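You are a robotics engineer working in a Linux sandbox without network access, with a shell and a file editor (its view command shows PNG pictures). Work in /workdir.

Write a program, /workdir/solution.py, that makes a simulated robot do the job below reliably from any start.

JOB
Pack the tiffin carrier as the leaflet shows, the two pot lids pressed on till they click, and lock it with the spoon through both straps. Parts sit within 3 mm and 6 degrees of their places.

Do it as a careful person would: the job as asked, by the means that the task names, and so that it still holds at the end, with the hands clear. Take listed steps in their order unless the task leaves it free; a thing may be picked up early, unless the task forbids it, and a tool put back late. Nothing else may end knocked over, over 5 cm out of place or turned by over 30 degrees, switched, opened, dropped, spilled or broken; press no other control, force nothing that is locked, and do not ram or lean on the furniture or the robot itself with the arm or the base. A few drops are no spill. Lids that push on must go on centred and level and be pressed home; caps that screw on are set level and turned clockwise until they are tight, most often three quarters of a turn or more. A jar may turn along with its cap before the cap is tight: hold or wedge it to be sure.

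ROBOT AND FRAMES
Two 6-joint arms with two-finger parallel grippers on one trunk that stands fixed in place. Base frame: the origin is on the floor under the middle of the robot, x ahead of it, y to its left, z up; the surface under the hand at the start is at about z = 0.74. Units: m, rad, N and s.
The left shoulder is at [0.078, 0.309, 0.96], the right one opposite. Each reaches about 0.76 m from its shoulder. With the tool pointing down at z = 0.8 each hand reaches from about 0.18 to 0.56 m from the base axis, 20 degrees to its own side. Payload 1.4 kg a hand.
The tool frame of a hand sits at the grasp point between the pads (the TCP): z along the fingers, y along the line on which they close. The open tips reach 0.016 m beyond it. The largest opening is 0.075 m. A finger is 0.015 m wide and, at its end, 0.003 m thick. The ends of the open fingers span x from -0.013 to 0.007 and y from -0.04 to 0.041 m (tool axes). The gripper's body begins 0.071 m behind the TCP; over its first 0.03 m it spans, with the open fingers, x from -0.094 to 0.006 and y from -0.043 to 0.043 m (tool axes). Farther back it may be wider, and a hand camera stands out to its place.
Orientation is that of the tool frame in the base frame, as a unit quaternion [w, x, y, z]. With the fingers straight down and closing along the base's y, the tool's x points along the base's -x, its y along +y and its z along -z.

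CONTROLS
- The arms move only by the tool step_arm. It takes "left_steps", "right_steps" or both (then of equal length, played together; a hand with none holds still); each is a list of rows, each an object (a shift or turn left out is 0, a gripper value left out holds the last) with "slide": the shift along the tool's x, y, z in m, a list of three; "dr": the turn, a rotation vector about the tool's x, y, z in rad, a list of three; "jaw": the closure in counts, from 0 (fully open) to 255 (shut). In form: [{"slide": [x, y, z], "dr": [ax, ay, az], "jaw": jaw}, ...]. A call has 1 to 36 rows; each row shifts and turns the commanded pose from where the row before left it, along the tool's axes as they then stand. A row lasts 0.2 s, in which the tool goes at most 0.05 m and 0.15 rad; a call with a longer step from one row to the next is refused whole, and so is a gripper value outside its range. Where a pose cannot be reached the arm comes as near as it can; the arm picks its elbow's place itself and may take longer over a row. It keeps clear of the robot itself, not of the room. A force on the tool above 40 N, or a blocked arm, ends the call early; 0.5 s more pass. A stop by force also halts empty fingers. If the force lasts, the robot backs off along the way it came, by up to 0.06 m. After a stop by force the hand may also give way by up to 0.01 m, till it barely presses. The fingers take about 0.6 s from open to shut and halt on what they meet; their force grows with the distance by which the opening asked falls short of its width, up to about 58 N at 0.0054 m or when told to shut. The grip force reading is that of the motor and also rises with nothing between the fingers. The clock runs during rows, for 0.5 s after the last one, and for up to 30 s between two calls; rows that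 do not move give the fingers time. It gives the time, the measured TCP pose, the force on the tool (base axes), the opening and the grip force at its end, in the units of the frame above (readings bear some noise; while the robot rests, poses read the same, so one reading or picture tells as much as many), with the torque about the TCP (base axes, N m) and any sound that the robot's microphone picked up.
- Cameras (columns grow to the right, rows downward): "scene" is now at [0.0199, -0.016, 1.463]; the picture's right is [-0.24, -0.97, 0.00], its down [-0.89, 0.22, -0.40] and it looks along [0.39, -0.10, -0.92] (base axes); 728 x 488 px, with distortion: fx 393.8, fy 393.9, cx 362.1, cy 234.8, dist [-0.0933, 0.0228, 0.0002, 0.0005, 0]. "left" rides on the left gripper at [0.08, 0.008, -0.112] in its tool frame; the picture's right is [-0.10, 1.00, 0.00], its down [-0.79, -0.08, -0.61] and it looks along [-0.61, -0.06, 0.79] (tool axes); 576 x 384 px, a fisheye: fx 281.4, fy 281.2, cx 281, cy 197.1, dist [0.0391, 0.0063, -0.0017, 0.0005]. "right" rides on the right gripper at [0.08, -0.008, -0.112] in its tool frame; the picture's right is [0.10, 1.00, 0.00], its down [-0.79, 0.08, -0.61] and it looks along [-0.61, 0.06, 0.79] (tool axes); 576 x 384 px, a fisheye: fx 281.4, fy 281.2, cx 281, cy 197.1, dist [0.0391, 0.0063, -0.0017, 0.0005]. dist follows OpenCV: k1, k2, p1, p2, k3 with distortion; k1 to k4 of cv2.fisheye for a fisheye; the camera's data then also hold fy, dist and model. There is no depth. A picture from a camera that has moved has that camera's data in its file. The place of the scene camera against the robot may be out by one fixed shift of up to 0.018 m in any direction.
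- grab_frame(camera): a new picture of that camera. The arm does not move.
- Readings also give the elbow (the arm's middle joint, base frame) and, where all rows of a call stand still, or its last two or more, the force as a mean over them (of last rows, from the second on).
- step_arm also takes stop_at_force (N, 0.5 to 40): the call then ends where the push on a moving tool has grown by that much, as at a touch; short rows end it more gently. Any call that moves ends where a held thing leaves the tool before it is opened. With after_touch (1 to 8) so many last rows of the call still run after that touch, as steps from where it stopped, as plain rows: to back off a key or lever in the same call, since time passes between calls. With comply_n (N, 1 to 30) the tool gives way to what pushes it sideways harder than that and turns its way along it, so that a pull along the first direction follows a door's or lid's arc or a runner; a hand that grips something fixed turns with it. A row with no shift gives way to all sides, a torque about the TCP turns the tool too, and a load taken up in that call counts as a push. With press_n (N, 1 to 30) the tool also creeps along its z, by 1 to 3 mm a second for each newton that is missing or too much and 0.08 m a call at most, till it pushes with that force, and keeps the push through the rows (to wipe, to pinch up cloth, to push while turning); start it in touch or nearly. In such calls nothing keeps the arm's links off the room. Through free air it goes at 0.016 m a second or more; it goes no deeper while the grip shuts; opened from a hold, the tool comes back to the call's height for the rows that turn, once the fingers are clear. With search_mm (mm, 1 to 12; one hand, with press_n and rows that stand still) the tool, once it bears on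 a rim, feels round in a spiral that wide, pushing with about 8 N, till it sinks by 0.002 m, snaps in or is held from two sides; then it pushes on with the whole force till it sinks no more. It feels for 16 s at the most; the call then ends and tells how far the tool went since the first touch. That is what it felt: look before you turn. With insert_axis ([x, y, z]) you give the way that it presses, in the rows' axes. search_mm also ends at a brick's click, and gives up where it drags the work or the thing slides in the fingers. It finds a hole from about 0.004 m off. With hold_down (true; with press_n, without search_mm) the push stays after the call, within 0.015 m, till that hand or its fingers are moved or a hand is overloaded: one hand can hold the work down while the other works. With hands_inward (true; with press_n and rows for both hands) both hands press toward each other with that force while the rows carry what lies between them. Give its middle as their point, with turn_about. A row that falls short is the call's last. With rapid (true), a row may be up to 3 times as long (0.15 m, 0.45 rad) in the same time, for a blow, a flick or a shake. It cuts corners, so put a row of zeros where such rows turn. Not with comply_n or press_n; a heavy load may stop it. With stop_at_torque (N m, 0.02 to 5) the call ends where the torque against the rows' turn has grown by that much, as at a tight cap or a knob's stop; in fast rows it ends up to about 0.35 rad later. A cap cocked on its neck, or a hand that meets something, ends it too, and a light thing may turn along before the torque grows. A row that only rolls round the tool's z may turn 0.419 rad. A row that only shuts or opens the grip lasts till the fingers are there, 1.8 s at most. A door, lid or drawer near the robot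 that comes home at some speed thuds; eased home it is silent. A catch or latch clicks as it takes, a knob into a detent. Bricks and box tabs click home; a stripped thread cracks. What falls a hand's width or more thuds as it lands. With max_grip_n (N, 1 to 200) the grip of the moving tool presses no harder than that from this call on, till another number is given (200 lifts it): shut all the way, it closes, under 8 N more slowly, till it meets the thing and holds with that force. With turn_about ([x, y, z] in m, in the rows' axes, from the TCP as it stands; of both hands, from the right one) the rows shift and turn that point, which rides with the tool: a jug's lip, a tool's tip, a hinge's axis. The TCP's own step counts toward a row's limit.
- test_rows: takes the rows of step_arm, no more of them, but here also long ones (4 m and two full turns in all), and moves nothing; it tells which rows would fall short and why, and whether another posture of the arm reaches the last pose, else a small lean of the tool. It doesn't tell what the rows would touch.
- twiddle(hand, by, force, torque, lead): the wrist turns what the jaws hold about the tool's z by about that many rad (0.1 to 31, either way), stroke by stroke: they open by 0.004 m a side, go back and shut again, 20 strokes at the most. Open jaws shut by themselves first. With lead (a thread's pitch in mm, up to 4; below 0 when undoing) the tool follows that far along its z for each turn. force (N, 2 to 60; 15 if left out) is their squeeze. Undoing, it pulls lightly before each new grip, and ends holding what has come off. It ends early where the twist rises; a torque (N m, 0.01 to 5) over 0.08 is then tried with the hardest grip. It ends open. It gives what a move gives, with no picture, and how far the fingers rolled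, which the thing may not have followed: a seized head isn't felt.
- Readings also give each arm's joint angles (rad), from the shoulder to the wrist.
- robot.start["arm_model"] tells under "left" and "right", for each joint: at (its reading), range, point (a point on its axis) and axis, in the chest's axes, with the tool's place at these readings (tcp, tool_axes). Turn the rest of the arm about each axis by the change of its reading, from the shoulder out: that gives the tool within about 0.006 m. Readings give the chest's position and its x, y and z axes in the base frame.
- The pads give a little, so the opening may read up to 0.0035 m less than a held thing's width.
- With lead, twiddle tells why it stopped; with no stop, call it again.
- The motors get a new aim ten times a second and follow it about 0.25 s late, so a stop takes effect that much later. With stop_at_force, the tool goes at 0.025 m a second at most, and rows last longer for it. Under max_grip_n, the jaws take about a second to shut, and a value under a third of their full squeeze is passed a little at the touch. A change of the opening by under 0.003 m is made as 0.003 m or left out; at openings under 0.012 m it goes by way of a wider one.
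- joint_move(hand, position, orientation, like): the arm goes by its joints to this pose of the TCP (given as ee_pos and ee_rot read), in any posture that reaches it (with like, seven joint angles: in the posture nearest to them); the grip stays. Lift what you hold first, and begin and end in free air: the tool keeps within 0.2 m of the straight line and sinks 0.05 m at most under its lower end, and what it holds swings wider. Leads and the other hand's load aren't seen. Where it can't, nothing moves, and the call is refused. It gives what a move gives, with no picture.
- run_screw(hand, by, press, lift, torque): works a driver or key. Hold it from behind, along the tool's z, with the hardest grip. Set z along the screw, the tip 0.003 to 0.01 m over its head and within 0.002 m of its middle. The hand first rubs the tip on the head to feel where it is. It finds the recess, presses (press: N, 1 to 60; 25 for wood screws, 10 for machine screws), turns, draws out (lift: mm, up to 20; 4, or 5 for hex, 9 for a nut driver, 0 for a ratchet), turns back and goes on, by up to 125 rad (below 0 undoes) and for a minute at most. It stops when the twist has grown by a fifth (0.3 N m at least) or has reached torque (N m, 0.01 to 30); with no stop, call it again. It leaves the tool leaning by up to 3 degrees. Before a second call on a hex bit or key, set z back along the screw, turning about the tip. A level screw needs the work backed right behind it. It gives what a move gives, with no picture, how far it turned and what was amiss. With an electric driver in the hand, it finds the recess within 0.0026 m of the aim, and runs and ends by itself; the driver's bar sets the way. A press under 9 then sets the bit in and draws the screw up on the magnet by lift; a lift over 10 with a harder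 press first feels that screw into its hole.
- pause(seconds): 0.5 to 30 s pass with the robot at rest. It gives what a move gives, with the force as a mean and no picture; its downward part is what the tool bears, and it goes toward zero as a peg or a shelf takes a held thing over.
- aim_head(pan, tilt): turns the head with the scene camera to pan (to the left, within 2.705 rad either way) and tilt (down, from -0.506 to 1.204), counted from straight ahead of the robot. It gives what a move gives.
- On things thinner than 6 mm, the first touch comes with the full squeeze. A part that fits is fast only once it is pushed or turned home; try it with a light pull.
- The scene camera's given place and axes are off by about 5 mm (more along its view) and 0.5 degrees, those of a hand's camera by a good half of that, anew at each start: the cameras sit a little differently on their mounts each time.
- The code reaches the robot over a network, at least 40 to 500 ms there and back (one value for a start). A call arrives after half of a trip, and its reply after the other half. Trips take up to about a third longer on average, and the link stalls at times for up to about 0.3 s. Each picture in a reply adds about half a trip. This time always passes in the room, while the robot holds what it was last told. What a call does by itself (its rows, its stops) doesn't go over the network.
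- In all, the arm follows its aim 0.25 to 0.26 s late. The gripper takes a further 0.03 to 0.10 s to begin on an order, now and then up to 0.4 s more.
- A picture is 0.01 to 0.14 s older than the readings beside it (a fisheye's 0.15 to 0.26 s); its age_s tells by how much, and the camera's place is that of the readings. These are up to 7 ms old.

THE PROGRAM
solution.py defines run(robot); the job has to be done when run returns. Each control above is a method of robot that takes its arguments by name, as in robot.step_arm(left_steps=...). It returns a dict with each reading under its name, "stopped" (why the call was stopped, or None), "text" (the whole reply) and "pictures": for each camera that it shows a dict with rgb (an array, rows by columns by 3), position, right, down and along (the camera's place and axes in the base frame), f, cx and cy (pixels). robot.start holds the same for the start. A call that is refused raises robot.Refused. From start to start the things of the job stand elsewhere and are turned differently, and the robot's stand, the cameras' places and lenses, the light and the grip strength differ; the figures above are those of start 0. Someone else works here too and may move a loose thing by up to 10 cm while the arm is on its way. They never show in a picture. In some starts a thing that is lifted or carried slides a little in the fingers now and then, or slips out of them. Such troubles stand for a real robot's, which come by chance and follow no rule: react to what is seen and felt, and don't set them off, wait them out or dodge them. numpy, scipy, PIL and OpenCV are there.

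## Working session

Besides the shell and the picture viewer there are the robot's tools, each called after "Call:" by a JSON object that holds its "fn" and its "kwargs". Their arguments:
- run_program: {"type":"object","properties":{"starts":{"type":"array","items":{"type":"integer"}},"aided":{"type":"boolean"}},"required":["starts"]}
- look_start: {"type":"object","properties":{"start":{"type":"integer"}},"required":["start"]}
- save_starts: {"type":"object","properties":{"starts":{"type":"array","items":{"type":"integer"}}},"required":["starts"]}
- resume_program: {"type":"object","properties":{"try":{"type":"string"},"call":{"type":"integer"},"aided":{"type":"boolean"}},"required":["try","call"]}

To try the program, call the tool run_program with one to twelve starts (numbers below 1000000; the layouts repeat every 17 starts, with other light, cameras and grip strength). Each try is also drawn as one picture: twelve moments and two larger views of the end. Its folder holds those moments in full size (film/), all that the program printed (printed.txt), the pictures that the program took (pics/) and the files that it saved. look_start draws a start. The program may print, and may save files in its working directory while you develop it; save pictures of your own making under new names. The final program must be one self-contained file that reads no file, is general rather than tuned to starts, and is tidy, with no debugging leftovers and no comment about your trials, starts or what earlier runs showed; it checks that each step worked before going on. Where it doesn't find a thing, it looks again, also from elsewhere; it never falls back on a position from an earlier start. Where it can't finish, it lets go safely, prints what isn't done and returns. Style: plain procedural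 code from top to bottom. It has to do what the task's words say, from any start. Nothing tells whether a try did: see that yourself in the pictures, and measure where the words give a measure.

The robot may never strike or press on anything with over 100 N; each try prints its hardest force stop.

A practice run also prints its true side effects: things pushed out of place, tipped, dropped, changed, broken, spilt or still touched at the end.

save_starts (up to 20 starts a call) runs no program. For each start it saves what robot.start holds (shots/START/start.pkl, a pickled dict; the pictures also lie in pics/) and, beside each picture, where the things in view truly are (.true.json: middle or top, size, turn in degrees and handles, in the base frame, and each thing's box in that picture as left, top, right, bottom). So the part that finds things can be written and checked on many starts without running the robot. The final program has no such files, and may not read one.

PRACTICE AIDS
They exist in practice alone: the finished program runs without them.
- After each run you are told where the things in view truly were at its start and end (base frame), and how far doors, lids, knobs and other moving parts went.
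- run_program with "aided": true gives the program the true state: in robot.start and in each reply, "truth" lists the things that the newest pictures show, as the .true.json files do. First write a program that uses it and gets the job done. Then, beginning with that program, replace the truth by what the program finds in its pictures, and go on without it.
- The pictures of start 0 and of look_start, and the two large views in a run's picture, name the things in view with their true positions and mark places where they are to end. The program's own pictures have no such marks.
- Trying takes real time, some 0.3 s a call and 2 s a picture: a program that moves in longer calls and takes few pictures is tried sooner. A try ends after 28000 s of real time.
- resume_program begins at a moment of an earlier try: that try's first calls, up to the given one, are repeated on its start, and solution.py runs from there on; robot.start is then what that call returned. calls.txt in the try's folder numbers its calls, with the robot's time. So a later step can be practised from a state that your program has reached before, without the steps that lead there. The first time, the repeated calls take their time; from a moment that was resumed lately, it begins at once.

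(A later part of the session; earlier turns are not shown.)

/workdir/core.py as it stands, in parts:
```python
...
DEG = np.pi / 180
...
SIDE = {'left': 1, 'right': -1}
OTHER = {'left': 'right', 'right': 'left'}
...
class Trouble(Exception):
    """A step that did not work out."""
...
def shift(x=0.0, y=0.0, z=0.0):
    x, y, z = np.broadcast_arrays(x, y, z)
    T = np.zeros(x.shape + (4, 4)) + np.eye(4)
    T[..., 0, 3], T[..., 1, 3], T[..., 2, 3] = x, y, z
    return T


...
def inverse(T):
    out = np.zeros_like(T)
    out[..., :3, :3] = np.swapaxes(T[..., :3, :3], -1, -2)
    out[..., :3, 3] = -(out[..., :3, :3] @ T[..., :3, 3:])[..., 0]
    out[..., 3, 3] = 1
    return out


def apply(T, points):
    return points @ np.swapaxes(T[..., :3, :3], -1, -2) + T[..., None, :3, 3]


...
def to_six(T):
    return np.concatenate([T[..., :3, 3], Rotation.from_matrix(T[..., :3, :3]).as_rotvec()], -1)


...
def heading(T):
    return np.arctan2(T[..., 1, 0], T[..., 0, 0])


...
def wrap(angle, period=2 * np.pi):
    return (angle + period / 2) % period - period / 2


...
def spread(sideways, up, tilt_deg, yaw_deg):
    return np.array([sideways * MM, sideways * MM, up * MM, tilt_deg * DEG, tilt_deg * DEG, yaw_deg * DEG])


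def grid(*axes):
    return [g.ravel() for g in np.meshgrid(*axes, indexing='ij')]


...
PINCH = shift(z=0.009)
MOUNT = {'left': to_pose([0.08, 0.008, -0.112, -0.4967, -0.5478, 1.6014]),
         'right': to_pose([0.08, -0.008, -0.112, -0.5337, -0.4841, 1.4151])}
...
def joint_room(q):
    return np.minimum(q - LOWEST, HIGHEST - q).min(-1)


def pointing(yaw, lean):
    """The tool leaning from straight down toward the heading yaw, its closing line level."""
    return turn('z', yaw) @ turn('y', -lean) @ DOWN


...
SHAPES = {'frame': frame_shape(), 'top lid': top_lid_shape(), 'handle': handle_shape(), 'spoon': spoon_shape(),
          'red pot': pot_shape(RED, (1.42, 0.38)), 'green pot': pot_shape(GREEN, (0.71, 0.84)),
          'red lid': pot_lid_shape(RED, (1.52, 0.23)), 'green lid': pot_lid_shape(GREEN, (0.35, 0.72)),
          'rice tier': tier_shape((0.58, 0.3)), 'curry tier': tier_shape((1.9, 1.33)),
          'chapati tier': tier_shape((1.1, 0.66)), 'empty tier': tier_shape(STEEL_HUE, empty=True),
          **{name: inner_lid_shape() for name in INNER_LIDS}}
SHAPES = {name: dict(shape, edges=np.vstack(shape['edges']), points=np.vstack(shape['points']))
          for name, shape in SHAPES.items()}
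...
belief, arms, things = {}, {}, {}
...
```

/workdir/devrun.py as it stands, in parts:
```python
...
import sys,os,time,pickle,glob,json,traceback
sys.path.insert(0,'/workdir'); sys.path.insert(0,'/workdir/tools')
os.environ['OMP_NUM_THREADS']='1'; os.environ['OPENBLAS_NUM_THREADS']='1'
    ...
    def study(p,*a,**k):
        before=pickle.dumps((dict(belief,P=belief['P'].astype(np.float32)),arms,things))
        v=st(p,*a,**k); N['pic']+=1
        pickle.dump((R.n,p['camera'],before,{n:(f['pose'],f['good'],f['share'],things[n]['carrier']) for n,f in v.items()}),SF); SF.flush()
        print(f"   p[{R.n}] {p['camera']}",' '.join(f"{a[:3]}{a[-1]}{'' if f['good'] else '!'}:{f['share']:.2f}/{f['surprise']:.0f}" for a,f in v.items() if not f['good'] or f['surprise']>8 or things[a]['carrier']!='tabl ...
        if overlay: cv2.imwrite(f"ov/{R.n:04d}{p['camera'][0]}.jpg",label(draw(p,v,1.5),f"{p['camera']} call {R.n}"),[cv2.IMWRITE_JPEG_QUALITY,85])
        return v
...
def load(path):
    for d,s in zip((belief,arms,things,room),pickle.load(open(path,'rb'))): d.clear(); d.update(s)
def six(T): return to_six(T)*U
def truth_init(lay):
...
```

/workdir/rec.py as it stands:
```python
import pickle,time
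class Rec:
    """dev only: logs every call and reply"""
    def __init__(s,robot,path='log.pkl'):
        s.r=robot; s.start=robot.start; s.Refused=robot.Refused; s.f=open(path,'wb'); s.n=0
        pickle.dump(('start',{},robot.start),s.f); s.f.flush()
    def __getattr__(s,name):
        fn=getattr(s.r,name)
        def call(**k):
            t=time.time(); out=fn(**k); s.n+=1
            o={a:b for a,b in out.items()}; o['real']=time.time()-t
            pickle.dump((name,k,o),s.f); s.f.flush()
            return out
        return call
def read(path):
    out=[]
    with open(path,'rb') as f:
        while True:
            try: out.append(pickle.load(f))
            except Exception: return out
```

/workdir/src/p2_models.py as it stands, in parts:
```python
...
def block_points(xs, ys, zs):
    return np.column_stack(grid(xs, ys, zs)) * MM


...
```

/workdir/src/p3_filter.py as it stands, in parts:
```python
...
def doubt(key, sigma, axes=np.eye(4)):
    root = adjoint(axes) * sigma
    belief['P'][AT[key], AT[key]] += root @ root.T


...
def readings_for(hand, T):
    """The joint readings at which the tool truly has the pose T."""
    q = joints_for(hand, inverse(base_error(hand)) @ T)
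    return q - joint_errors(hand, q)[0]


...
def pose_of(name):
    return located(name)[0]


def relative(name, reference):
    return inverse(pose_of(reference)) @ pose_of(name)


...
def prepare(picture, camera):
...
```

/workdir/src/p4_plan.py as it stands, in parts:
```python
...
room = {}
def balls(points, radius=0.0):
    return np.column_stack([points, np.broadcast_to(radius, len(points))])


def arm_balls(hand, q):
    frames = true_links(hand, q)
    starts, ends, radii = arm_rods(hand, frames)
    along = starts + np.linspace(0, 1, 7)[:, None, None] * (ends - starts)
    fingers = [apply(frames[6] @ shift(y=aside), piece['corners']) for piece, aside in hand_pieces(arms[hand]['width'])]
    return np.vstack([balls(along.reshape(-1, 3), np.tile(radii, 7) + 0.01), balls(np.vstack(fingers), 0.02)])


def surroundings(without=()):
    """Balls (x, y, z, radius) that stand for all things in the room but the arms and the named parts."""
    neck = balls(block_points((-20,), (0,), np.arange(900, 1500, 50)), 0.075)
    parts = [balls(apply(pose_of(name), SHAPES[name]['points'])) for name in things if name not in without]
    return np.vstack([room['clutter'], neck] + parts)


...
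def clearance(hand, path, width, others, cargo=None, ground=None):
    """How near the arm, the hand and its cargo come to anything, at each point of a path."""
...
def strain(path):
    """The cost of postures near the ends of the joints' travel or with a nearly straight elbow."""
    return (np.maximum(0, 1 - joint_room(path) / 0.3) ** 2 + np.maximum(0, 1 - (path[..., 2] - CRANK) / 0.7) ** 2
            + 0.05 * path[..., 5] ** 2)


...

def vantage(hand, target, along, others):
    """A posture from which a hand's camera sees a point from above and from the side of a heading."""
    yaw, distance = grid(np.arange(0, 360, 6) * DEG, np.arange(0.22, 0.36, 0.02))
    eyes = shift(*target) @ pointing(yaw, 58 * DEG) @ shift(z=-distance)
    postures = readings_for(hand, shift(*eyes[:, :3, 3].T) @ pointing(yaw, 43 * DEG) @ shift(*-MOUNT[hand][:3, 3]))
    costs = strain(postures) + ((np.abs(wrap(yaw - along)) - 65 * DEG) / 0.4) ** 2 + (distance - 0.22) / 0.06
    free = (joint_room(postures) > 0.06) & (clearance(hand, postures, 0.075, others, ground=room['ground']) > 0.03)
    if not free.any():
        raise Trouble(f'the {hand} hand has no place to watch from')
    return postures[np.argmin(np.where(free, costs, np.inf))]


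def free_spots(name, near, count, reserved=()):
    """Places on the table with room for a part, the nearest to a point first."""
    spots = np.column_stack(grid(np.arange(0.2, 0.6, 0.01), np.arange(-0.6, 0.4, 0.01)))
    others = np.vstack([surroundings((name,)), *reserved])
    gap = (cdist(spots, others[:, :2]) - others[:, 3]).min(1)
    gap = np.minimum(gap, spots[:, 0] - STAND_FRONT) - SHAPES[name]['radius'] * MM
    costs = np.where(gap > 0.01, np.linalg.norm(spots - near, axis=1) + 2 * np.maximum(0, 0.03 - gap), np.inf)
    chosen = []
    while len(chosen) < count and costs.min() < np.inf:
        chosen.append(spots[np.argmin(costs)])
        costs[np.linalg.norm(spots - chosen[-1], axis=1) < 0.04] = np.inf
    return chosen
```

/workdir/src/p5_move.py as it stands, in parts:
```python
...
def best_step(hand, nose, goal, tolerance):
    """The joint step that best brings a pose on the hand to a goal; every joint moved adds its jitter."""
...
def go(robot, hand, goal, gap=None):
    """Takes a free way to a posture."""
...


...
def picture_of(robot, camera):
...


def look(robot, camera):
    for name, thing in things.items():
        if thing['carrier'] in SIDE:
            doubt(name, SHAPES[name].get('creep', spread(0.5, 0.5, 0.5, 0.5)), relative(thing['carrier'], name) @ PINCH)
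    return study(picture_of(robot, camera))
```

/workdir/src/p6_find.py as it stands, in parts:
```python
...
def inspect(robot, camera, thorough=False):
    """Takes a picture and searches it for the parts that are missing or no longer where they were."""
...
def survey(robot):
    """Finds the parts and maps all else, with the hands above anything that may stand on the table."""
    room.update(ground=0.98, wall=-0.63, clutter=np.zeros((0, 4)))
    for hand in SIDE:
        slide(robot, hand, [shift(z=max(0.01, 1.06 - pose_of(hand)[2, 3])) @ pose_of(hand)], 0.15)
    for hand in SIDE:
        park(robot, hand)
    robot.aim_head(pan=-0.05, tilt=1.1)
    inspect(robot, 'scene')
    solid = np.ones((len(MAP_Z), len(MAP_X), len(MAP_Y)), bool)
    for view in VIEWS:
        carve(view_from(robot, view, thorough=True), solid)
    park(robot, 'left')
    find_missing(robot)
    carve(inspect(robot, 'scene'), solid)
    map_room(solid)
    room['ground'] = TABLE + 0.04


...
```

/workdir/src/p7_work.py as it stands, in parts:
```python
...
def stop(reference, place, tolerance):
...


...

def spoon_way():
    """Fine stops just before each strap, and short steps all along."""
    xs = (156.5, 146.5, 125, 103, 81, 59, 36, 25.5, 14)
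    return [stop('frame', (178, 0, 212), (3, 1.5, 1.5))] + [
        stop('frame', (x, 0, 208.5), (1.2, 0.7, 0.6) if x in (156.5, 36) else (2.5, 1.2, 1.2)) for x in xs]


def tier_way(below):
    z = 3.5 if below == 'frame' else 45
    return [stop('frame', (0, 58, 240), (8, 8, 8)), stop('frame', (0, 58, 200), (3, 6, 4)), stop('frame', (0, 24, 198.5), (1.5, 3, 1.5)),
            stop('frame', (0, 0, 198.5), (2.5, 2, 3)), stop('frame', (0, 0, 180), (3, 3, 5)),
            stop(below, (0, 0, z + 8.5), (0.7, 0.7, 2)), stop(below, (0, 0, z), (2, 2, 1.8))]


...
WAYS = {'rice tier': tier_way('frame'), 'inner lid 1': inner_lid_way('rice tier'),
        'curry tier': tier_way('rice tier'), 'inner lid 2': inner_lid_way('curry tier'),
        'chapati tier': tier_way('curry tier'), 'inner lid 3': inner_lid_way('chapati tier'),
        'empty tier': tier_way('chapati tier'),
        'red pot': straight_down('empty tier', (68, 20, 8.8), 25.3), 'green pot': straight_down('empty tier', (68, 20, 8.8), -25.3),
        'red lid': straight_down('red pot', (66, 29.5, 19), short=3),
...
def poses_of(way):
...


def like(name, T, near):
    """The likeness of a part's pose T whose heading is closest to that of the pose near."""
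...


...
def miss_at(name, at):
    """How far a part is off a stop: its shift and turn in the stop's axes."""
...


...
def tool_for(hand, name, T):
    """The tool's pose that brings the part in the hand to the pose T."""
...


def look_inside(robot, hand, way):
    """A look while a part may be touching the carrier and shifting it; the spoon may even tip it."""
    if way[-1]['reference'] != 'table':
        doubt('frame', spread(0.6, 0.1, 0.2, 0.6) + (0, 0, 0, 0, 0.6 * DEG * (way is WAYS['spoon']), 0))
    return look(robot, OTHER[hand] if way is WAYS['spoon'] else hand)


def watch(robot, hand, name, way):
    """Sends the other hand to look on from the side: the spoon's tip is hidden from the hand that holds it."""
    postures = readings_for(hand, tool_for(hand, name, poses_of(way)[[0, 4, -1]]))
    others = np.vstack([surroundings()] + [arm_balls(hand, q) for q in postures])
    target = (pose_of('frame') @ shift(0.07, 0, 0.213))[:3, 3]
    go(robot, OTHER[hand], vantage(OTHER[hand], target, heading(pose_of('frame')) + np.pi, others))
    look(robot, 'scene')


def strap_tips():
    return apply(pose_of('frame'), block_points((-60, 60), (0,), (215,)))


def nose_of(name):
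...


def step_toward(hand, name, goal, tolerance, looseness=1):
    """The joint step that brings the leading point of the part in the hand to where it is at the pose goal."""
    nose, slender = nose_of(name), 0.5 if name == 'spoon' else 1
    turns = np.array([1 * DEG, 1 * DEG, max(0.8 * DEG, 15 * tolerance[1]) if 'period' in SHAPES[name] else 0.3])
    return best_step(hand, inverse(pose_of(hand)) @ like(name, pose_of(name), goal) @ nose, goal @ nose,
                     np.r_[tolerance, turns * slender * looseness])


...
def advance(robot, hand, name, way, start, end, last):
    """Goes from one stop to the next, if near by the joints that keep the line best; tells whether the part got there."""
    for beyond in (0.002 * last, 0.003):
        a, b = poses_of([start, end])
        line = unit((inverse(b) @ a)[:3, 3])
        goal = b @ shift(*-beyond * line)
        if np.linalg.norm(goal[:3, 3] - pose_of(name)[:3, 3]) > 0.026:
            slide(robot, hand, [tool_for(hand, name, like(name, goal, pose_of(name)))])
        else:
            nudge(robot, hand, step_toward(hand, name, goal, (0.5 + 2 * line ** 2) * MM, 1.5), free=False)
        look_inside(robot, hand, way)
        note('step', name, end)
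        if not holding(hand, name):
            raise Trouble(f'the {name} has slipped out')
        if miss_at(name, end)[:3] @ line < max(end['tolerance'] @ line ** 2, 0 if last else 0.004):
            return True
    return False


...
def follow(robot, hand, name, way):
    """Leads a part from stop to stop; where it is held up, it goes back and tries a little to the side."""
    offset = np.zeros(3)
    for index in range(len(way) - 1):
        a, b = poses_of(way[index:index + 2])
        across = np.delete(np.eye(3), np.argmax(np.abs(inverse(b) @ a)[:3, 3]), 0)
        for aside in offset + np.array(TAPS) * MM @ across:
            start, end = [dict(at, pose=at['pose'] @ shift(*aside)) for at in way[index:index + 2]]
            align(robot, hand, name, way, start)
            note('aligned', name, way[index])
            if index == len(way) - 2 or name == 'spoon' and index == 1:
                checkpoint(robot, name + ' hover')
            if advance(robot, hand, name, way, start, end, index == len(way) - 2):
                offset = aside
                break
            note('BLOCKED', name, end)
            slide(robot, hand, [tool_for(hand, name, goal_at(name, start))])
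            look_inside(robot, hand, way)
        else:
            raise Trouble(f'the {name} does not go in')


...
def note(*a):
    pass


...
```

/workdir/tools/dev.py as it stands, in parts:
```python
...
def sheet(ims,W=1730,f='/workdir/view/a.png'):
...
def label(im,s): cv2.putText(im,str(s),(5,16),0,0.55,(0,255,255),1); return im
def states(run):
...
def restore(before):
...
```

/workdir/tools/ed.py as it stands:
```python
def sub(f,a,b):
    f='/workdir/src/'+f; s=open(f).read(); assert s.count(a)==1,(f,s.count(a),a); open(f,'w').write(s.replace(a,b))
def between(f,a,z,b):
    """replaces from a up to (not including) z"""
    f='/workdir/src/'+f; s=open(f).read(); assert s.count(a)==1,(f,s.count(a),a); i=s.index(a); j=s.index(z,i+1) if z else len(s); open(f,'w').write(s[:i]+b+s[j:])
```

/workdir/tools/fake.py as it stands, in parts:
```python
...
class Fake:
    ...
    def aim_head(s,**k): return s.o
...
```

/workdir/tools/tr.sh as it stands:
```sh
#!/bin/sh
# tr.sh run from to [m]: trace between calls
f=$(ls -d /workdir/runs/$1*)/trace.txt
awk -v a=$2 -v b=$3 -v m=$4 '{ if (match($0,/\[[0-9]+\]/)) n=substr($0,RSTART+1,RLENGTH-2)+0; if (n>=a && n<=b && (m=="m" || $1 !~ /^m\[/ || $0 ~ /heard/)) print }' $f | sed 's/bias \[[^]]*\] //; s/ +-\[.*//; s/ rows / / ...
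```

View /workdir/view/a.png

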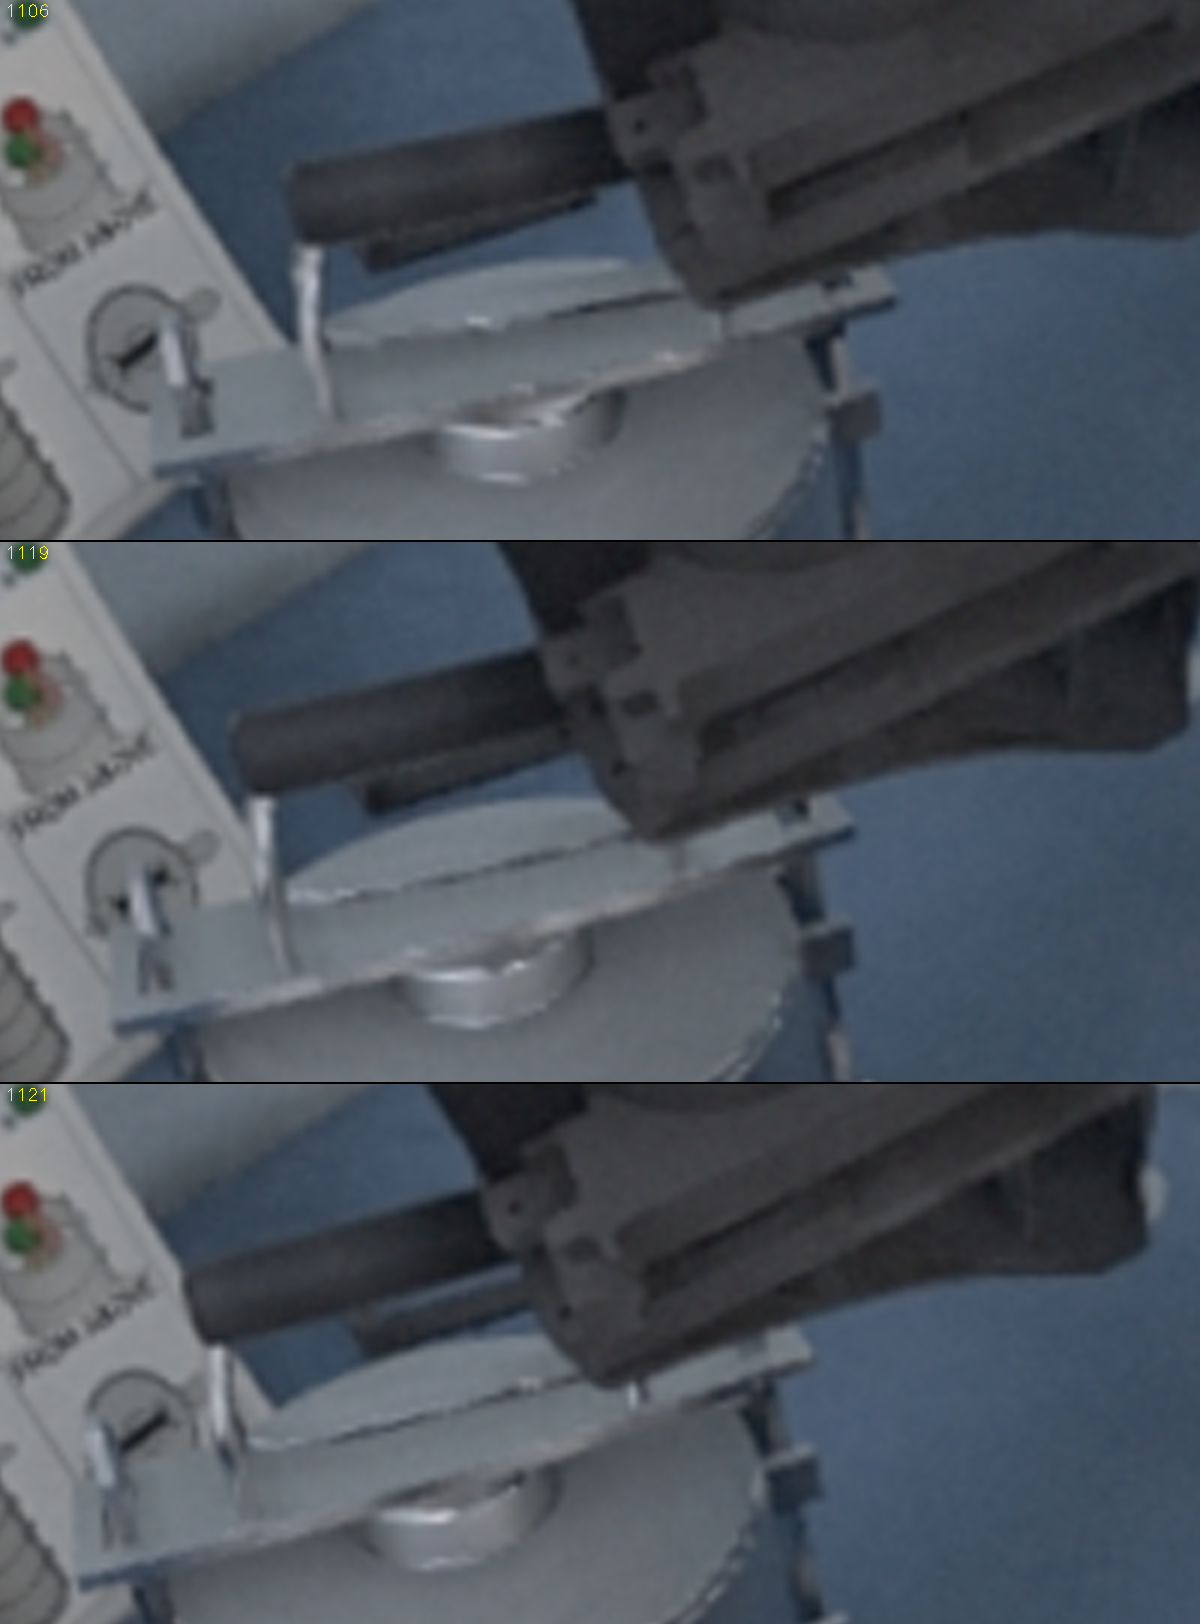

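```bash
cd /workdir/tools; export OMP_NUM_THREADS=1; cat > /tmp/e.py <<'E'
import sys; sys.path.insert(0,'/workdir/tools')
from ed import *
between('p5_move.py','def look(robot, camera):',None,'''def look(robot, *cameras):
    """Studies a new picture from each camera; tells for each part in view how well it was found."""
    for name, thing in things.items():
        if thing['carrier'] in SIDE:
            doubt(name, SHAPES[name].get('creep', spread(0.5, 0.5, 0.5, 0.5)), relative(thing['carrier'], name) @ PINCH)
    fits = [entry for camera in cameras for entry in study(picture_of(robot, camera)).items()]
    return dict(sorted(fits, key=lambda entry: entry[1]['good']))


''')
sub('p7_work.py',"return look(robot, OTHER[hand] if way is WAYS['spoon'] else hand)","return look(robot, OTHER[hand], 'scene', hand) if way is WAYS['spoon'] else look(robot, hand)")
between('p7_work.py','def watch(','def strap_tips','''def watch(robot, hand, name, way):
    """Sends the other hand to look on from the side, since the spoon's tip is hidden from the hand that holds it."""
    postures = readings_for(hand, tool_for(hand, name, poses_of(way)[[0, 5, -1]]))
    line = apply(pose_of('frame'), block_points((-60, 0, 60, 120, 180), (0,), (213,)))
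    head_view = balls(np.linspace(line, room['head'], 20).reshape(-1, 3), -0.01)
    others = np.vstack([surroundings(), head_view] + [arm_balls(hand, q) for q in postures])
    go(robot, OTHER[hand], vantage(OTHER[hand], line[2], heading(pose_of('frame')), others))


''')
sub('p6_find.py',"    robot.aim_head(pan=-0.05, tilt=1.1)\n    inspect(robot, 'scene')\n","    robot.aim_head(pan=-0.05, tilt=1.1)\n    room['head'] = inspect(robot, 'scene')['position']\n")
between('p4_plan.py','def vantage(','def free_spots','''def vantage(hand, target, along, others):
    """A posture from which a hand's camera looks at a point from a little above, and from the side of a heading."""
    yaw, distance = grid(np.arange(0, 360, 4) * DEG, np.arange(0.22, 0.42, 0.02))
    eyes = shift(*target) @ pointing(yaw, 63 * DEG) @ shift(z=-distance)
    postures = readings_for(hand, shift(*eyes[:, :3, 3].T) @ pointing(yaw, 46 * DEG) @ shift(*-MOUNT[hand][:3, 3]))
    costs = strain(postures) + ((np.abs(wrap(yaw - along)) - 70 * DEG) / 0.5) ** 2 + (distance - 0.22) / 0.06
    free = (joint_room(postures) > 0.06) & (clearance(hand, postures, 0.075, others, ground=room['ground']) > 0.025)
    if not free.any():
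        raise Trouble(f'the {hand} hand has no place to watch from')
    return postures[np.argmin(np.where(free, costs, np.inf))]


''')
between('p7_work.py','def spoon_way','def tier_way','''def spoon_way():
    """Fine stops just before each strap, and steps all along so short that a blocked one cannot tip the carrier."""
    return [stop('frame', (178, 0, 212), (3, 1.5, 1.5))] + [
        stop('frame', (x, 0, 208.5), (1.2, 0.7, 0.6) if x in (157, 37) else (6, 2.5, 2.5))
        for x in (157, 147, 135, 122, 104, 86, 66, 52, 37, 27, 14)]


''')
sub('p7_work.py','''    nose, slender = nose_of(name), 0.5 if name == 'spoon' else 1
    turns = np.array([1 * DEG, 1 * DEG, max(0.8 * DEG, 15 * tolerance[1]) if 'period' in SHAPES[name] else 0.3])
    return best_step(hand, inverse(pose_of(hand)) @ like(name, pose_of(name), goal) @ nose, goal @ nose,
                     np.r_[tolerance, turns * slender * looseness])
''','''    nose = nose_of(name)
    turns = np.array([1 * DEG, 1 * DEG, max(0.8 * DEG, 15 * tolerance[1]) if 'period' in SHAPES[name] else 0.3])
    if name == 'spoon':
        turns = np.r_[2 * DEG, 0.3 * DEG + 4 * tolerance[2], 0.3 * DEG + 4 * tolerance[1]]
    return best_step(hand, inverse(pose_of(hand)) @ like(name, pose_of(name), goal) @ nose, goal @ nose,
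                     np.r_[tolerance, turns * looseness])
''')
sub('p7_work.py','''        look_inside(robot, hand, way)
        note('step', name, end)
        if not holding''','''        if miss_at(name, end)[:3] @ line < 0.006 or name != 'spoon':
            look_inside(robot, hand, way)
        note('step', name, end)
        if not holding''')
sub('p7_work.py',"< max(end['tolerance'] @ line ** 2, 0 if last else 0.004):","< (min(0.0018, end['tolerance'][0]) if last and name == 'spoon' else end['tolerance'] @ line ** 2 if last else 0.004 if name == 'spoon' else max(end['tolerance'] @ line ** 2, 0.004)):")
sub('p7_work.py',"            if index == len(way) - 2 or name == 'spoon' and index == 1:","            if index == len(way) - 2 or name == 'spoon' and index in (1, 9):")
E
python /tmp/e.py; cd ..; ./build.sh; python -c "import core"; sed -i "s/^def six(T)/    room.setdefault('head',np.array([0.02,-0.016,1.463]))\ndef six(T)/" devrun.py; tail -32 devrun.py | head -8; echo '{"run":"020_start32","call":775}' > resume.json
```

```text
        en(p,name,place)
    C.enter=enter; C.study=study; C.send=send; C.note=note; C.checkpoint=checkpoint
    return R
def which_layout(robot):
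    p=np.array(robot.start['right_ee_pos']+robot.start['left_ee_pos'])
    return int(np.argmin([np.abs(p-np.array(o['right_ee_pos']+o['left_ee_pos'])).sum() for o in (pickle.load(open(f'/workdir/shots/{s}/start.pkl','rb')) for s in range(17))]))
def save(R,name):
    pickle.dump((belief,arms,things,dict(room)),open(f'ck_{R.n}.pkl','wb')); print(f' == checkpoint {name} at call {R.n}')
```

Call:
{"fn": "resume_program", "kwargs": {"try": "020_start32", "call": 775}}

```text
start 32: the program ran to its end; ended at 1581 s after 275 calls; force stops 0; side effects: none; picture: runs/022_start32/film.png
truly, at the start (base frame, m): tiffin frame middle [0.41, -0.107, 0.854], turned -89.0 degrees; rice tier middle [0.499, 0.051, 0.765], turned -82.0 degrees; inner lid middle [0.342, -0.262, 0.747], turned -84.0 degrees; curry tier middle [0.547, 0.224, 0.765], turned 147.0 degrees; inner lid middle [0.448, -0.412, 0.747], turned -99.0 degrees; chapati tier middle [0.325, 0.088, 0.765], turned -88.0 degrees; inner lid middle [0.525, -0.255, 0.747], turned -75.0 degrees; empty tier middle [0.298, 0.243, 0.765], turned -86.0 degrees; green chutney pot middle [0.405, 0.313, 0.753], turned -127.0 degrees; red pickle pot middle [0.478, 0.368, 0.753], turned 135.0 degrees; top lid middle [0.466, -0.548, 0.75], turned -97.0 degrees; carrying handle middle [0.268, -0.071, 0.764], turned -94.0 degrees; locking spoon middle [0.624, -0.439, 0.756], turned -126.0 degrees; green pot lid middle [0.241, -0.38, 0.745], turned 113.0 degrees; red pot lid middle [0.211, -0.206, 0.745], turned 174.0 degrees; gauge tube middle [0.49, 0.47, 0.822], turned -90.0 degrees
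truly, at the end (base frame, m): tiffin frame middle [0.363, -0.12, 0.854], turned -136.0 degrees; rice tier middle [0.364, -0.119, 0.77], turned -136.0 degrees; curry tier middle [0.364, -0.119, 0.815], turned 45.0 degrees; chapati tier middle [0.363, -0.118, 0.86], turned -136.0 degrees; empty tier middle [0.363, -0.118, 0.905], turned -136.0 degrees; top lid middle [0.363, -0.118, 0.935], turned -43.0 degrees; carrying handle middle [0.363, -0.119, 0.97], turned -136.0 degrees; locking spoon middle [0.352, -0.129, 0.95], turned -136.0 degrees; sealing ring middle [0.345, 0.48, 0.745], turned -90.0 degrees; urn lid middle [0.34, 0.67, 0.759], turned -90.0 degrees
   SLIP spoon 50 64 [ 2.1  1.7  0.8 -1.4  1.   0.3]
   SLIP spoon 41 56 [-8.7  1.2  1.1 -0.3  1.3  0.6]
   SLIP spoon 25 41 [ 9.6 -0.1 -6.3 -0.3 -3.7 -0.1]
   SLIP spoon 50 66 [ 5.2  1.3  3.8 -1.5  2.9  0.8]
===== spoon right 1.2 lean 8 [72.8 -0.  10.9] frame [ 361.4 -137.2]
   p[1050] scene hane:0.66/0 spon:0.74/1 topd:0.97/0 frae:0.93/0
```

View /workdir/runs/022_start32/film.png

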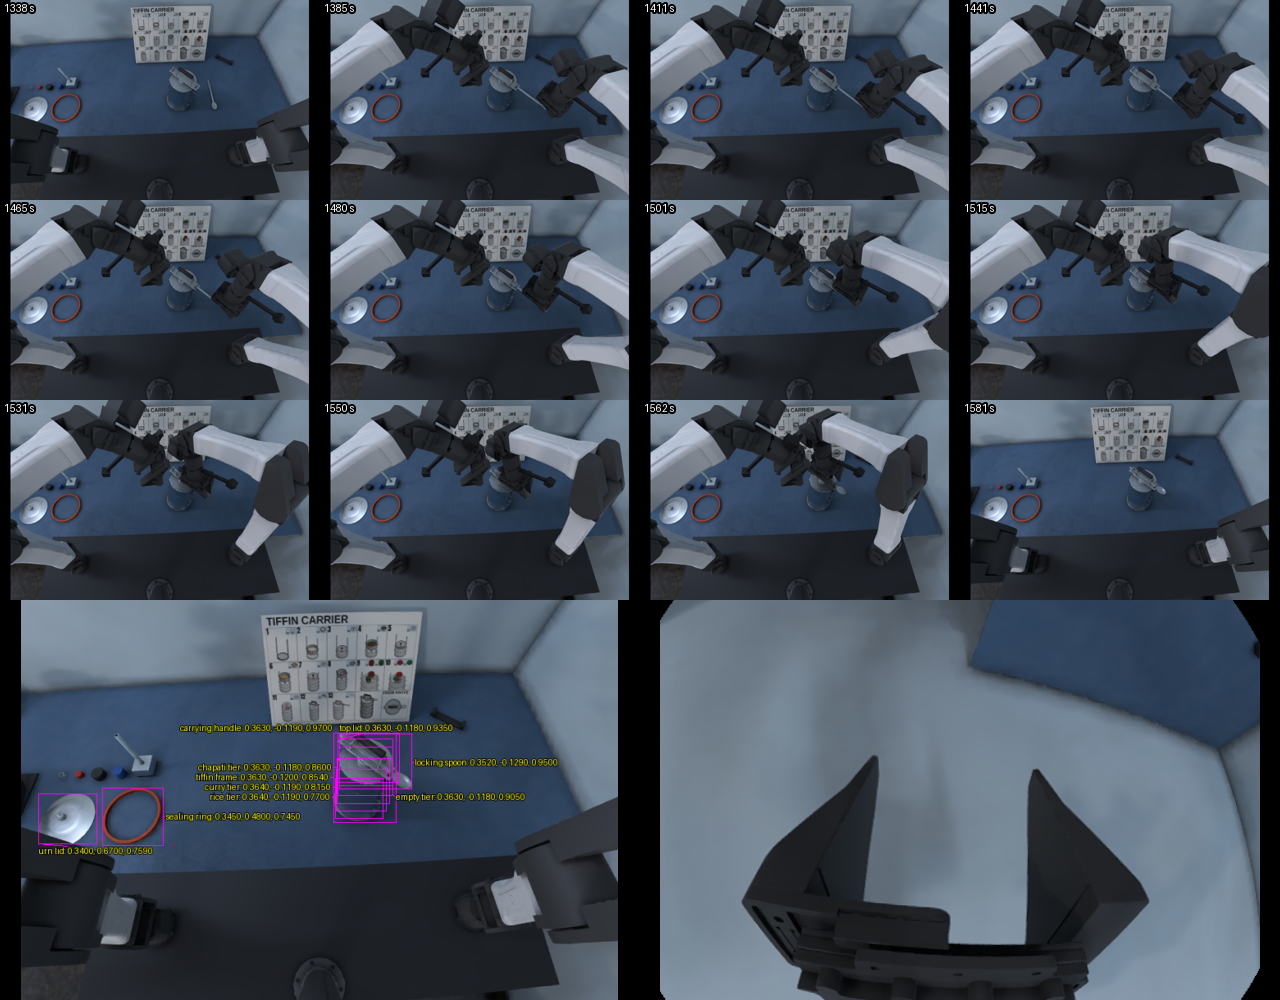

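```bash
cd /workdir/tools; export OMP_NUM_THREADS=1; cat ../runs/022_start32/trace.txt | grep -v "^   m\[" | grep -v "checkpoint" | grep -v "^   p\[" | cut -c1-130
```

```text
===== spoon right 1.2 lean 8 [72.8 -0.  10.9] frame [ 361.4 -137.2]
  in hand [-2.  -0.1 -1.9  0.1  0.6  0.2] 0.0258
  aligned[796] spoon @frame 178,212: [-0.9 0.3 1.1 -0.0 0.0 0.0] +-[0.7 0.8 0.5 0.9 0.2]
  step[800] spoon @frame 157,208: [0.6 -4.6 -1.9 -0.5 0.5 -0.6] +-[0.6 0.7 0.5 0.7 0.2]
  aligned[820] spoon @frame 157,208: [0.5 -3.4 0.2 -0.7 0.5 -0.9] +-[0.6 0.7 0.5 0.6 0.2]
  step[821] spoon @frame 147,208: [7.4 -2.0 0.1 3.7 -0.7 -0.4] +-[0.9 1.1 0.6 0.6 0.3]
  step[822] spoon @frame 147,208: [6.9 -2.2 -2.3 3.2 -1.3 -0.5] +-[0.9 1.1 0.6 0.6 0.3]
  BLOCKED[822] spoon @frame 147,208: [6.9 -2.2 -2.3 3.2 -1.3 -0.5] +-[0.9 1.1 0.6 0.6 0.3]
   SLIP spoon 50 64 [ 2.1  1.7  0.8 -1.4  1.   0.3]
  aligned[847] spoon @frame 157,208: [1.5 -3.5 -0.2 0.1 0.6 -1.5] +-[0.6 0.8 0.5 0.7 0.2]
  step[848] spoon @frame 147,208: [6.7 -2.4 -2.1 -0.6 -1.5 -0.4] +-[0.9 1.0 0.9 0.7 0.3]
  step[849] spoon @frame 147,208: [6.6 -2.6 -2.1 -0.5 -1.5 -0.4] +-[0.9 1.0 0.9 0.7 0.3]
  BLOCKED[849] spoon @frame 147,208: [6.6 -2.6 -2.1 -0.5 -1.5 -0.4] +-[0.9 1.0 0.9 0.7 0.3]
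  aligned[860] spoon @frame 157,208: [0.2 -1.0 -2.0 -1.0 0.2 -0.3] +-[0.5 0.7 0.5 0.7 0.2]
  step[861] spoon @frame 147,207: [6.9 -1.1 -0.6 2.2 -0.6 -0.3] +-[0.8 1.2 0.5 0.7 0.3]
  step[862] spoon @frame 147,207: [6.8 -1.8 -3.4 1.7 -1.3 -0.3] +-[0.8 1.2 0.6 0.7 0.3]
  BLOCKED[862] spoon @frame 147,207: [6.8 -1.8 -3.4 1.7 -1.3 -0.3] +-[0.8 1.2 0.6 0.7 0.3]
  aligned[885] spoon @frame 157,208: [-0.3 -2.0 0.3 1.6 -0.3 -0.2] +-[0.5 0.7 0.5 0.7 0.2]
   SLIP spoon 41 56 [-8.7  1.2  1.1 -0.3  1.3  0.6]
  step[889] spoon @frame 147,208: [-3.7 0.7 -0.9 0.4 0.6 0.4] +-[0.8 0.7 0.5 1.3 0.3]
  aligned[889] spoon @frame 147,208: [-3.7 -0.6 -0.9 0.4 0.6 0.4] +-[0.8 0.7 0.5 1.3 0.3]
  step[890] spoon @frame 135,208: [8.5 0.2 -0.9 3.9 -0.7 -0.1] +-[0.9 1.1 0.6 1.3 0.3]
  step[891] spoon @frame 135,208: [8.9 -0.8 -2.5 2.9 -2.9 -0.2] +-[1.1 1.2 0.9 1.3 0.4]
  BLOCKED[891] spoon @frame 135,208: [8.9 -0.8 -2.5 2.9 -2.9 -0.2] +-[1.1 1.2 0.9 1.3 0.4]
   SLIP spoon 25 41 [ 9.6 -0.1 -6.3 -0.3 -3.7 -0.1]
   SLIP spoon 50 66 [ 5.2  1.3  3.8 -1.5  2.9  0.8]
  aligned[914] spoon @frame 147,208: [-0.1 0.1 0.4 -0.4 0.7 0.1] +-[0.5 0.6 0.4 1.1 0.2]
  step[918] spoon @frame 135,208: [0.6 0.6 0.8 -2.4 0.6 0.3] +-[0.4 0.6 0.4 1.0 0.2]
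  aligned[922] spoon @frame 135,208: [-0.2 -0.2 1.0 -1.1 0.4 -0.1] +-[0.3 0.6 0.4 1.0 0.2]
  step[926] spoon @frame 122,208: [-0.6 -0.1 1.4 -2.7 0.2 -0.2] +-[0.4 0.6 0.4 1.0 0.2]
  aligned[942] spoon @frame 122,208: [-0.7 -0.0 0.7 -0.2 1.5 -0.2] +-[0.4 0.6 0.4 1.0 0.2]
  step[946] spoon @frame 104,208: [1.7 1.2 1.6 -1.8 0.2 0.3] +-[0.6 0.6 0.5 1.0 0.2]
  aligned[946] spoon @frame 104,208: [1.7 1.2 1.6 -1.8 0.2 0.3] +-[0.6 0.6 0.5 1.0 0.2]
  step[950] spoon @frame 86,208: [3.5 -0.6 1.3 -1.3 1.2 0.2] +-[0.4 0.6 0.4 1.0 0.2]
  aligned[966] spoon @frame 86,208: [1.6 -0.0 1.9 -0.2 0.5 0.4] +-[0.4 0.6 0.4 0.9 0.2]
  step[970] spoon @frame 66,208: [3.0 0.4 -2.2 -1.7 -1.4 0.0] +-[0.6 0.7 0.5 0.9 0.2]
  aligned[986] spoon @frame 66,208: [-0.6 -0.1 2.3 0.2 0.9 0.1] +-[0.5 0.6 0.4 0.9 0.3]
  step[990] spoon @frame 52,208: [4.3 0.1 2.3 -1.2 0.5 -0.0] +-[0.9 0.7 0.5 0.9 0.3]
  step[994] spoon @frame 52,208: [3.6 -0.2 -1.1 -1.9 -1.5 -0.0] +-[0.9 0.8 0.5 0.9 0.3]
  aligned[998] spoon @frame 52,208: [0.5 -0.1 -1.3 -0.6 -0.4 0.1] +-[0.9 0.9 0.6 1.0 0.3]
  step[1002] spoon @frame 37,208: [1.3 0.9 2.4 -1.8 1.5 -0.2] +-[0.7 0.7 0.5 0.9 0.3]
  aligned[1029] spoon @frame 37,208: [-0.2 1.6 2.2 0.8 1.5 -0.0] +-[0.6 1.1 0.6 1.0 0.4]
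  step[1030] spoon @frame 27,208: [7.3 0.7 3.0 -0.0 -1.0 0.1] +-[1.0 1.1 1.0 1.0 0.5]
  step[1034] spoon @frame 27,208: [3.2 0.0 2.2 -0.4 0.1 -0.1] +-[0.9 1.1 0.7 1.0 0.4]
  aligned[1034] spoon @frame 27,208: [3.2 0.0 2.2 -0.4 0.1 -0.1] +-[0.9 1.1 0.7 1.0 0.4]
  step[1038] spoon @frame 14,208: [-1.1 0.3 1.4 -1.3 0.9 0.4] +-[1.0 1.1 0.7 1.0 0.5]
  left[1043] spoon @frame 14,208: [0.3 -0.1 1.2 -0.9 1.0 0.8] +-[0.2 0.2 0.3 1.0 0.3]
  left[1047] spoon @frame 14,208: [0.1 -0.1 1.3 -0.5 1.0 0.9] +-[0.2 0.2 0.2 0.8 0.2]
```

```bash
cd /workdir/tools; export OMP_NUM_THREADS=1; cat > s8.py <<'E'
from dev import *
run=sys.argv[1]; lo,hi=map(int,sys.argv[2:4])
for n,cam,pic,before,res in states(run):
    if lo<=n<=hi:
        restore(before); a=relative('spoon','frame')@shift(-0.0925,0,0.00475); p=prepare(pic,cam); v=study(p); b=relative('spoon','frame')@shift(-0.0925,0,0.00475)
        U=np.r_[[1e3]*3,[57.3]*3]
        print(n,cam[0],'tip',(to_six(a)*U).round(1),'->',(to_six(b)*U).round(1),' '.join(f"{k[:3]}{'' if f['good'] else '!'}{f['found']:.0f}/{len(f['edges'])}s{f['surprise']:.0f}" for k,f in v.items()),arms['right']['q'].round(2) if cam=='left' else '')
E
python s8.py 022 790 822; ./tr.sh 022 796 822 m | grep "m\[" | cut -c1-100
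```

```text
791 r tip [ 39.7 213.1  66.2   0.2  -2.3 -43.2] -> [ 39.1 213.9  65.6  -0.6  -1.8 -43.4] fra57/77s0 spo49/53s0 
794 l tip [ 84.3  -0.5 218.6  -0.1   0.1   0.2] -> [ 84.8  -0.5 218.    0.    0.5   0.3] top62/76s1 han51/98s3 fra!15/40s0 spo54/79s1 [ 0.13 -0.53  2.25  1.35  1.48 -0.62]
795 s tip [ 84.8  -0.5 218.    0.    0.5   0.3] -> [ 84.6   0.3 217.9   0.1   0.    0. ] han75/84s1 top66/76s1 spo54/55s4 fra61/105s1 
796 r tip [ 84.6   0.3 217.9   0.1   0.    0. ] -> [ 84.6   0.3 217.9  -0.    0.    0. ] spo52/52s0 fra!5/19s1 
798 l tip [ 65.4  -2.9 211.7  -0.4   0.2   0.2] -> [ 65.6  -3.7 211.8  -0.5   0.8  -0.9] han!44/97s1 top58/76s1 fra22/40s3 spo59/77s1 [ 0.21 -0.48  2.25  1.29  1.48 -0.55]
799 s tip [ 65.6  -3.7 211.8  -0.5   0.8  -0.9] -> [ 65.2  -3.6 212.2  -0.5   0.5  -0.6] han78/98s3 top63/75s1 spo51/53s0 fra60/105s2 
800 r tip [ 65.2  -3.6 212.2  -0.5   0.5  -0.6] -> [ 65.2  -3.6 212.2  -0.5   0.5  -0.6] spo49/51s0 fra!7/24s0 
803 l tip [ 64.9  -0.7 213.2   0.5  -0.3   0.1] -> [ 64.5  -0.1 214.4   0.3  -0.1   0.4] han53/96s2 top60/76s1 fra!12/39s0 spo66/77s0 [ 0.21 -0.46  2.23  1.3   1.5  -0.56]
804 s tip [ 64.5  -0.1 214.4   0.3  -0.1   0.4] -> [ 64.7  -0.1 214.4   0.2  -0.1   0.6] han74/83s0 top62/74s1 spo50/50s0 fra61/105s0 
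805 r tip [ 64.7  -0.1 214.4   0.2  -0.1   0.6] -> [ 64.6  -0.  214.3   0.4  -0.1   0.5] spo48/51s0 fra!5/19s0 
808 l tip [ 64.3  -0.4 213.5  -0.1  -0.2   0.2] -> [ 63.8   0.9 214.3  -0.4  -0.1   1.5] han59/96s6 top55/77s1 fra!12/40s0 spo53/76s1 [ 0.21 -0.46  2.23  1.3   1.5  -0.55]
809 s tip [ 63.8   0.9 214.3  -0.4  -0.1   1.5] -> [ 64.1   1.  214.1  -0.3  -0.2   1.3] han66/82s1 top60/73s0 spo51/52s1 fra61/105s0 
810 r tip [ 64.1   1.  214.1  -0.3  -0.2   1.3] -> [ 64.1   1.  214.1  -0.1  -0.2   1.3] spo48/51s0 fra!5/19s1 
812 l tip [ 64.3  -0.2 213.4  -0.9  -0.4  -0. ] -> [ 63.1   0.9 213.7  -1.1  -0.9   0.6] han59/97s2 top51/77s1 fra!16/40s1 spo55/75s0 [ 0.22 -0.46  2.23  1.31  1.49 -0.52]
813 s tip [ 63.1   0.9 213.7  -1.1  -0.9   0.6] -> [ 63.7   0.7 213.5  -1.1  -0.7   0.6] han55/82s4 top62/74s1 spo53/53s0 fra60/104s1 
814 r tip [ 63.7   0.7 213.5  -1.1  -0.7   0.6] -> [ 63.7   0.7 213.5  -1.   -0.7   0.6] spo51/51s0 fra!2/17s0 
818 l tip [ 64.4   0.3 213.6  -0.7  -0.2  -0.1] -> [ 65.9  -0.3 213.5  -0.9   0.5  -1. ] han61/97s3 top58/77s2 fra!14/39s0 spo64/77s0 [ 0.23 -0.48  2.24  1.3   1.49 -0.5 ]
819 s tip [ 65.9  -0.3 213.5  -0.9   0.5  -1. ] -> [ 65.1  -1.9 214.3  -0.9   0.5  -0.9] han63/83s2 top60/73s0 spo49/51s1 fra60/104s0 
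820 r tip [ 65.1  -1.9 214.3  -0.9   0.5  -0.9] -> [ 65.1  -1.8 214.3  -0.7   0.5  -0.9] spo51/51s0 fra!7/20s1 
   m[797] t=1378 r 6 miss [5 3 -0 2 -1 4] w 25.8 F [0.0 -1.2 -0.1]
   m[801] t=1380 r 3 miss [0 5 -7 -2 -7 -2] w 25.8 F [-0.4 0.0 -2.0]
   m[802] t=1381 r 3 miss [1 -0 0 2 0 2] w 25.8 F [0.3 -2.1 -1.3]
   m[806] t=1383 r 3 miss [-1 -1 -1 1 -2 -1] w 25.8 F [-1.7 -1.2 -0.3]
   m[807] t=1385 r 3 miss [2 0 -0 -0 0 -0] w 25.8 F [0.0 -0.9 -0.6]
   m[811] t=1387 r 3 miss [2 0 -0 0 -1 2] w 25.8 F [-0.7 -0.8 -1.4]
   m[815] t=1389 r 3 miss [-1 1 -3 1 -1 -6] w 25.8 F [1.0 0.0 1.1]
   m[816] t=1391 r 3 miss [3 -1 -0 1 -1 7] w 25.8 F [-0.2 -0.8 -0.5]
   m[817] t=1392 r 3 miss [-2 0 0 -0 -3 2] w 25.8 F [0.0 -0.5 -0.1]
   m[821] t=1395 r 6 miss [1 -3 -0 23 6 1] w 25.8 F [-1.1 -2.4 -0.4]
   m[822] t=1396 r 4 miss [-2 -5 -0 35 9 0] w 25.8 F [-1.8 -1.6 0.9]
```

```bash
cd /workdir/tools; export OMP_NUM_THREADS=1; python - <<'E'
from dev import *
ims=[]
def crop(run,call,box,sc):
    for n,cam,pic,before,res in states(run):
        if n==call:
            im=pic['rgb'][::-1,::-1,::-1][box[1]:box[3],box[0]:box[2]].astype(np.float32); im=(im-im.min())/(np.percentile(im,99.8)-im.min())*255
            ims.append(label(cv2.resize(im.clip(0,255).astype(np.uint8),None,fx=sc,fy=sc,interpolation=cv2.INTER_CUBIC),call))
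crop('019',731,(250,160,320,310),6); crop('019',743,(250,160,320,310),6); crop('021',793,(350,240,430,300),10)
sheet(ims)
E
python - <<'E'
import json
for t in json.load(open('/workdir/shots/32/pics/000_scene.true.json'))['things']:
    if 'rest' in t['name']: print(t)
E
grep -l "spoon rest" ../shots/*/pics/*.true.json | head -1 | xargs -I{} python -c "
import json
print([t for t in json.load(open('{}'))['things'] if 'rest' in t['name']])"
```

```text
[{'name': 'spoon rest', 'centre': [0.501, -0.381, 0.748], 'size': [0.11, 0.028, 0.016], 'yaw': -91.0, 'tilt': 0, 'foot_top_z': [0.74, 0.756], 'box': [63, 215, 70, 230]}]
```

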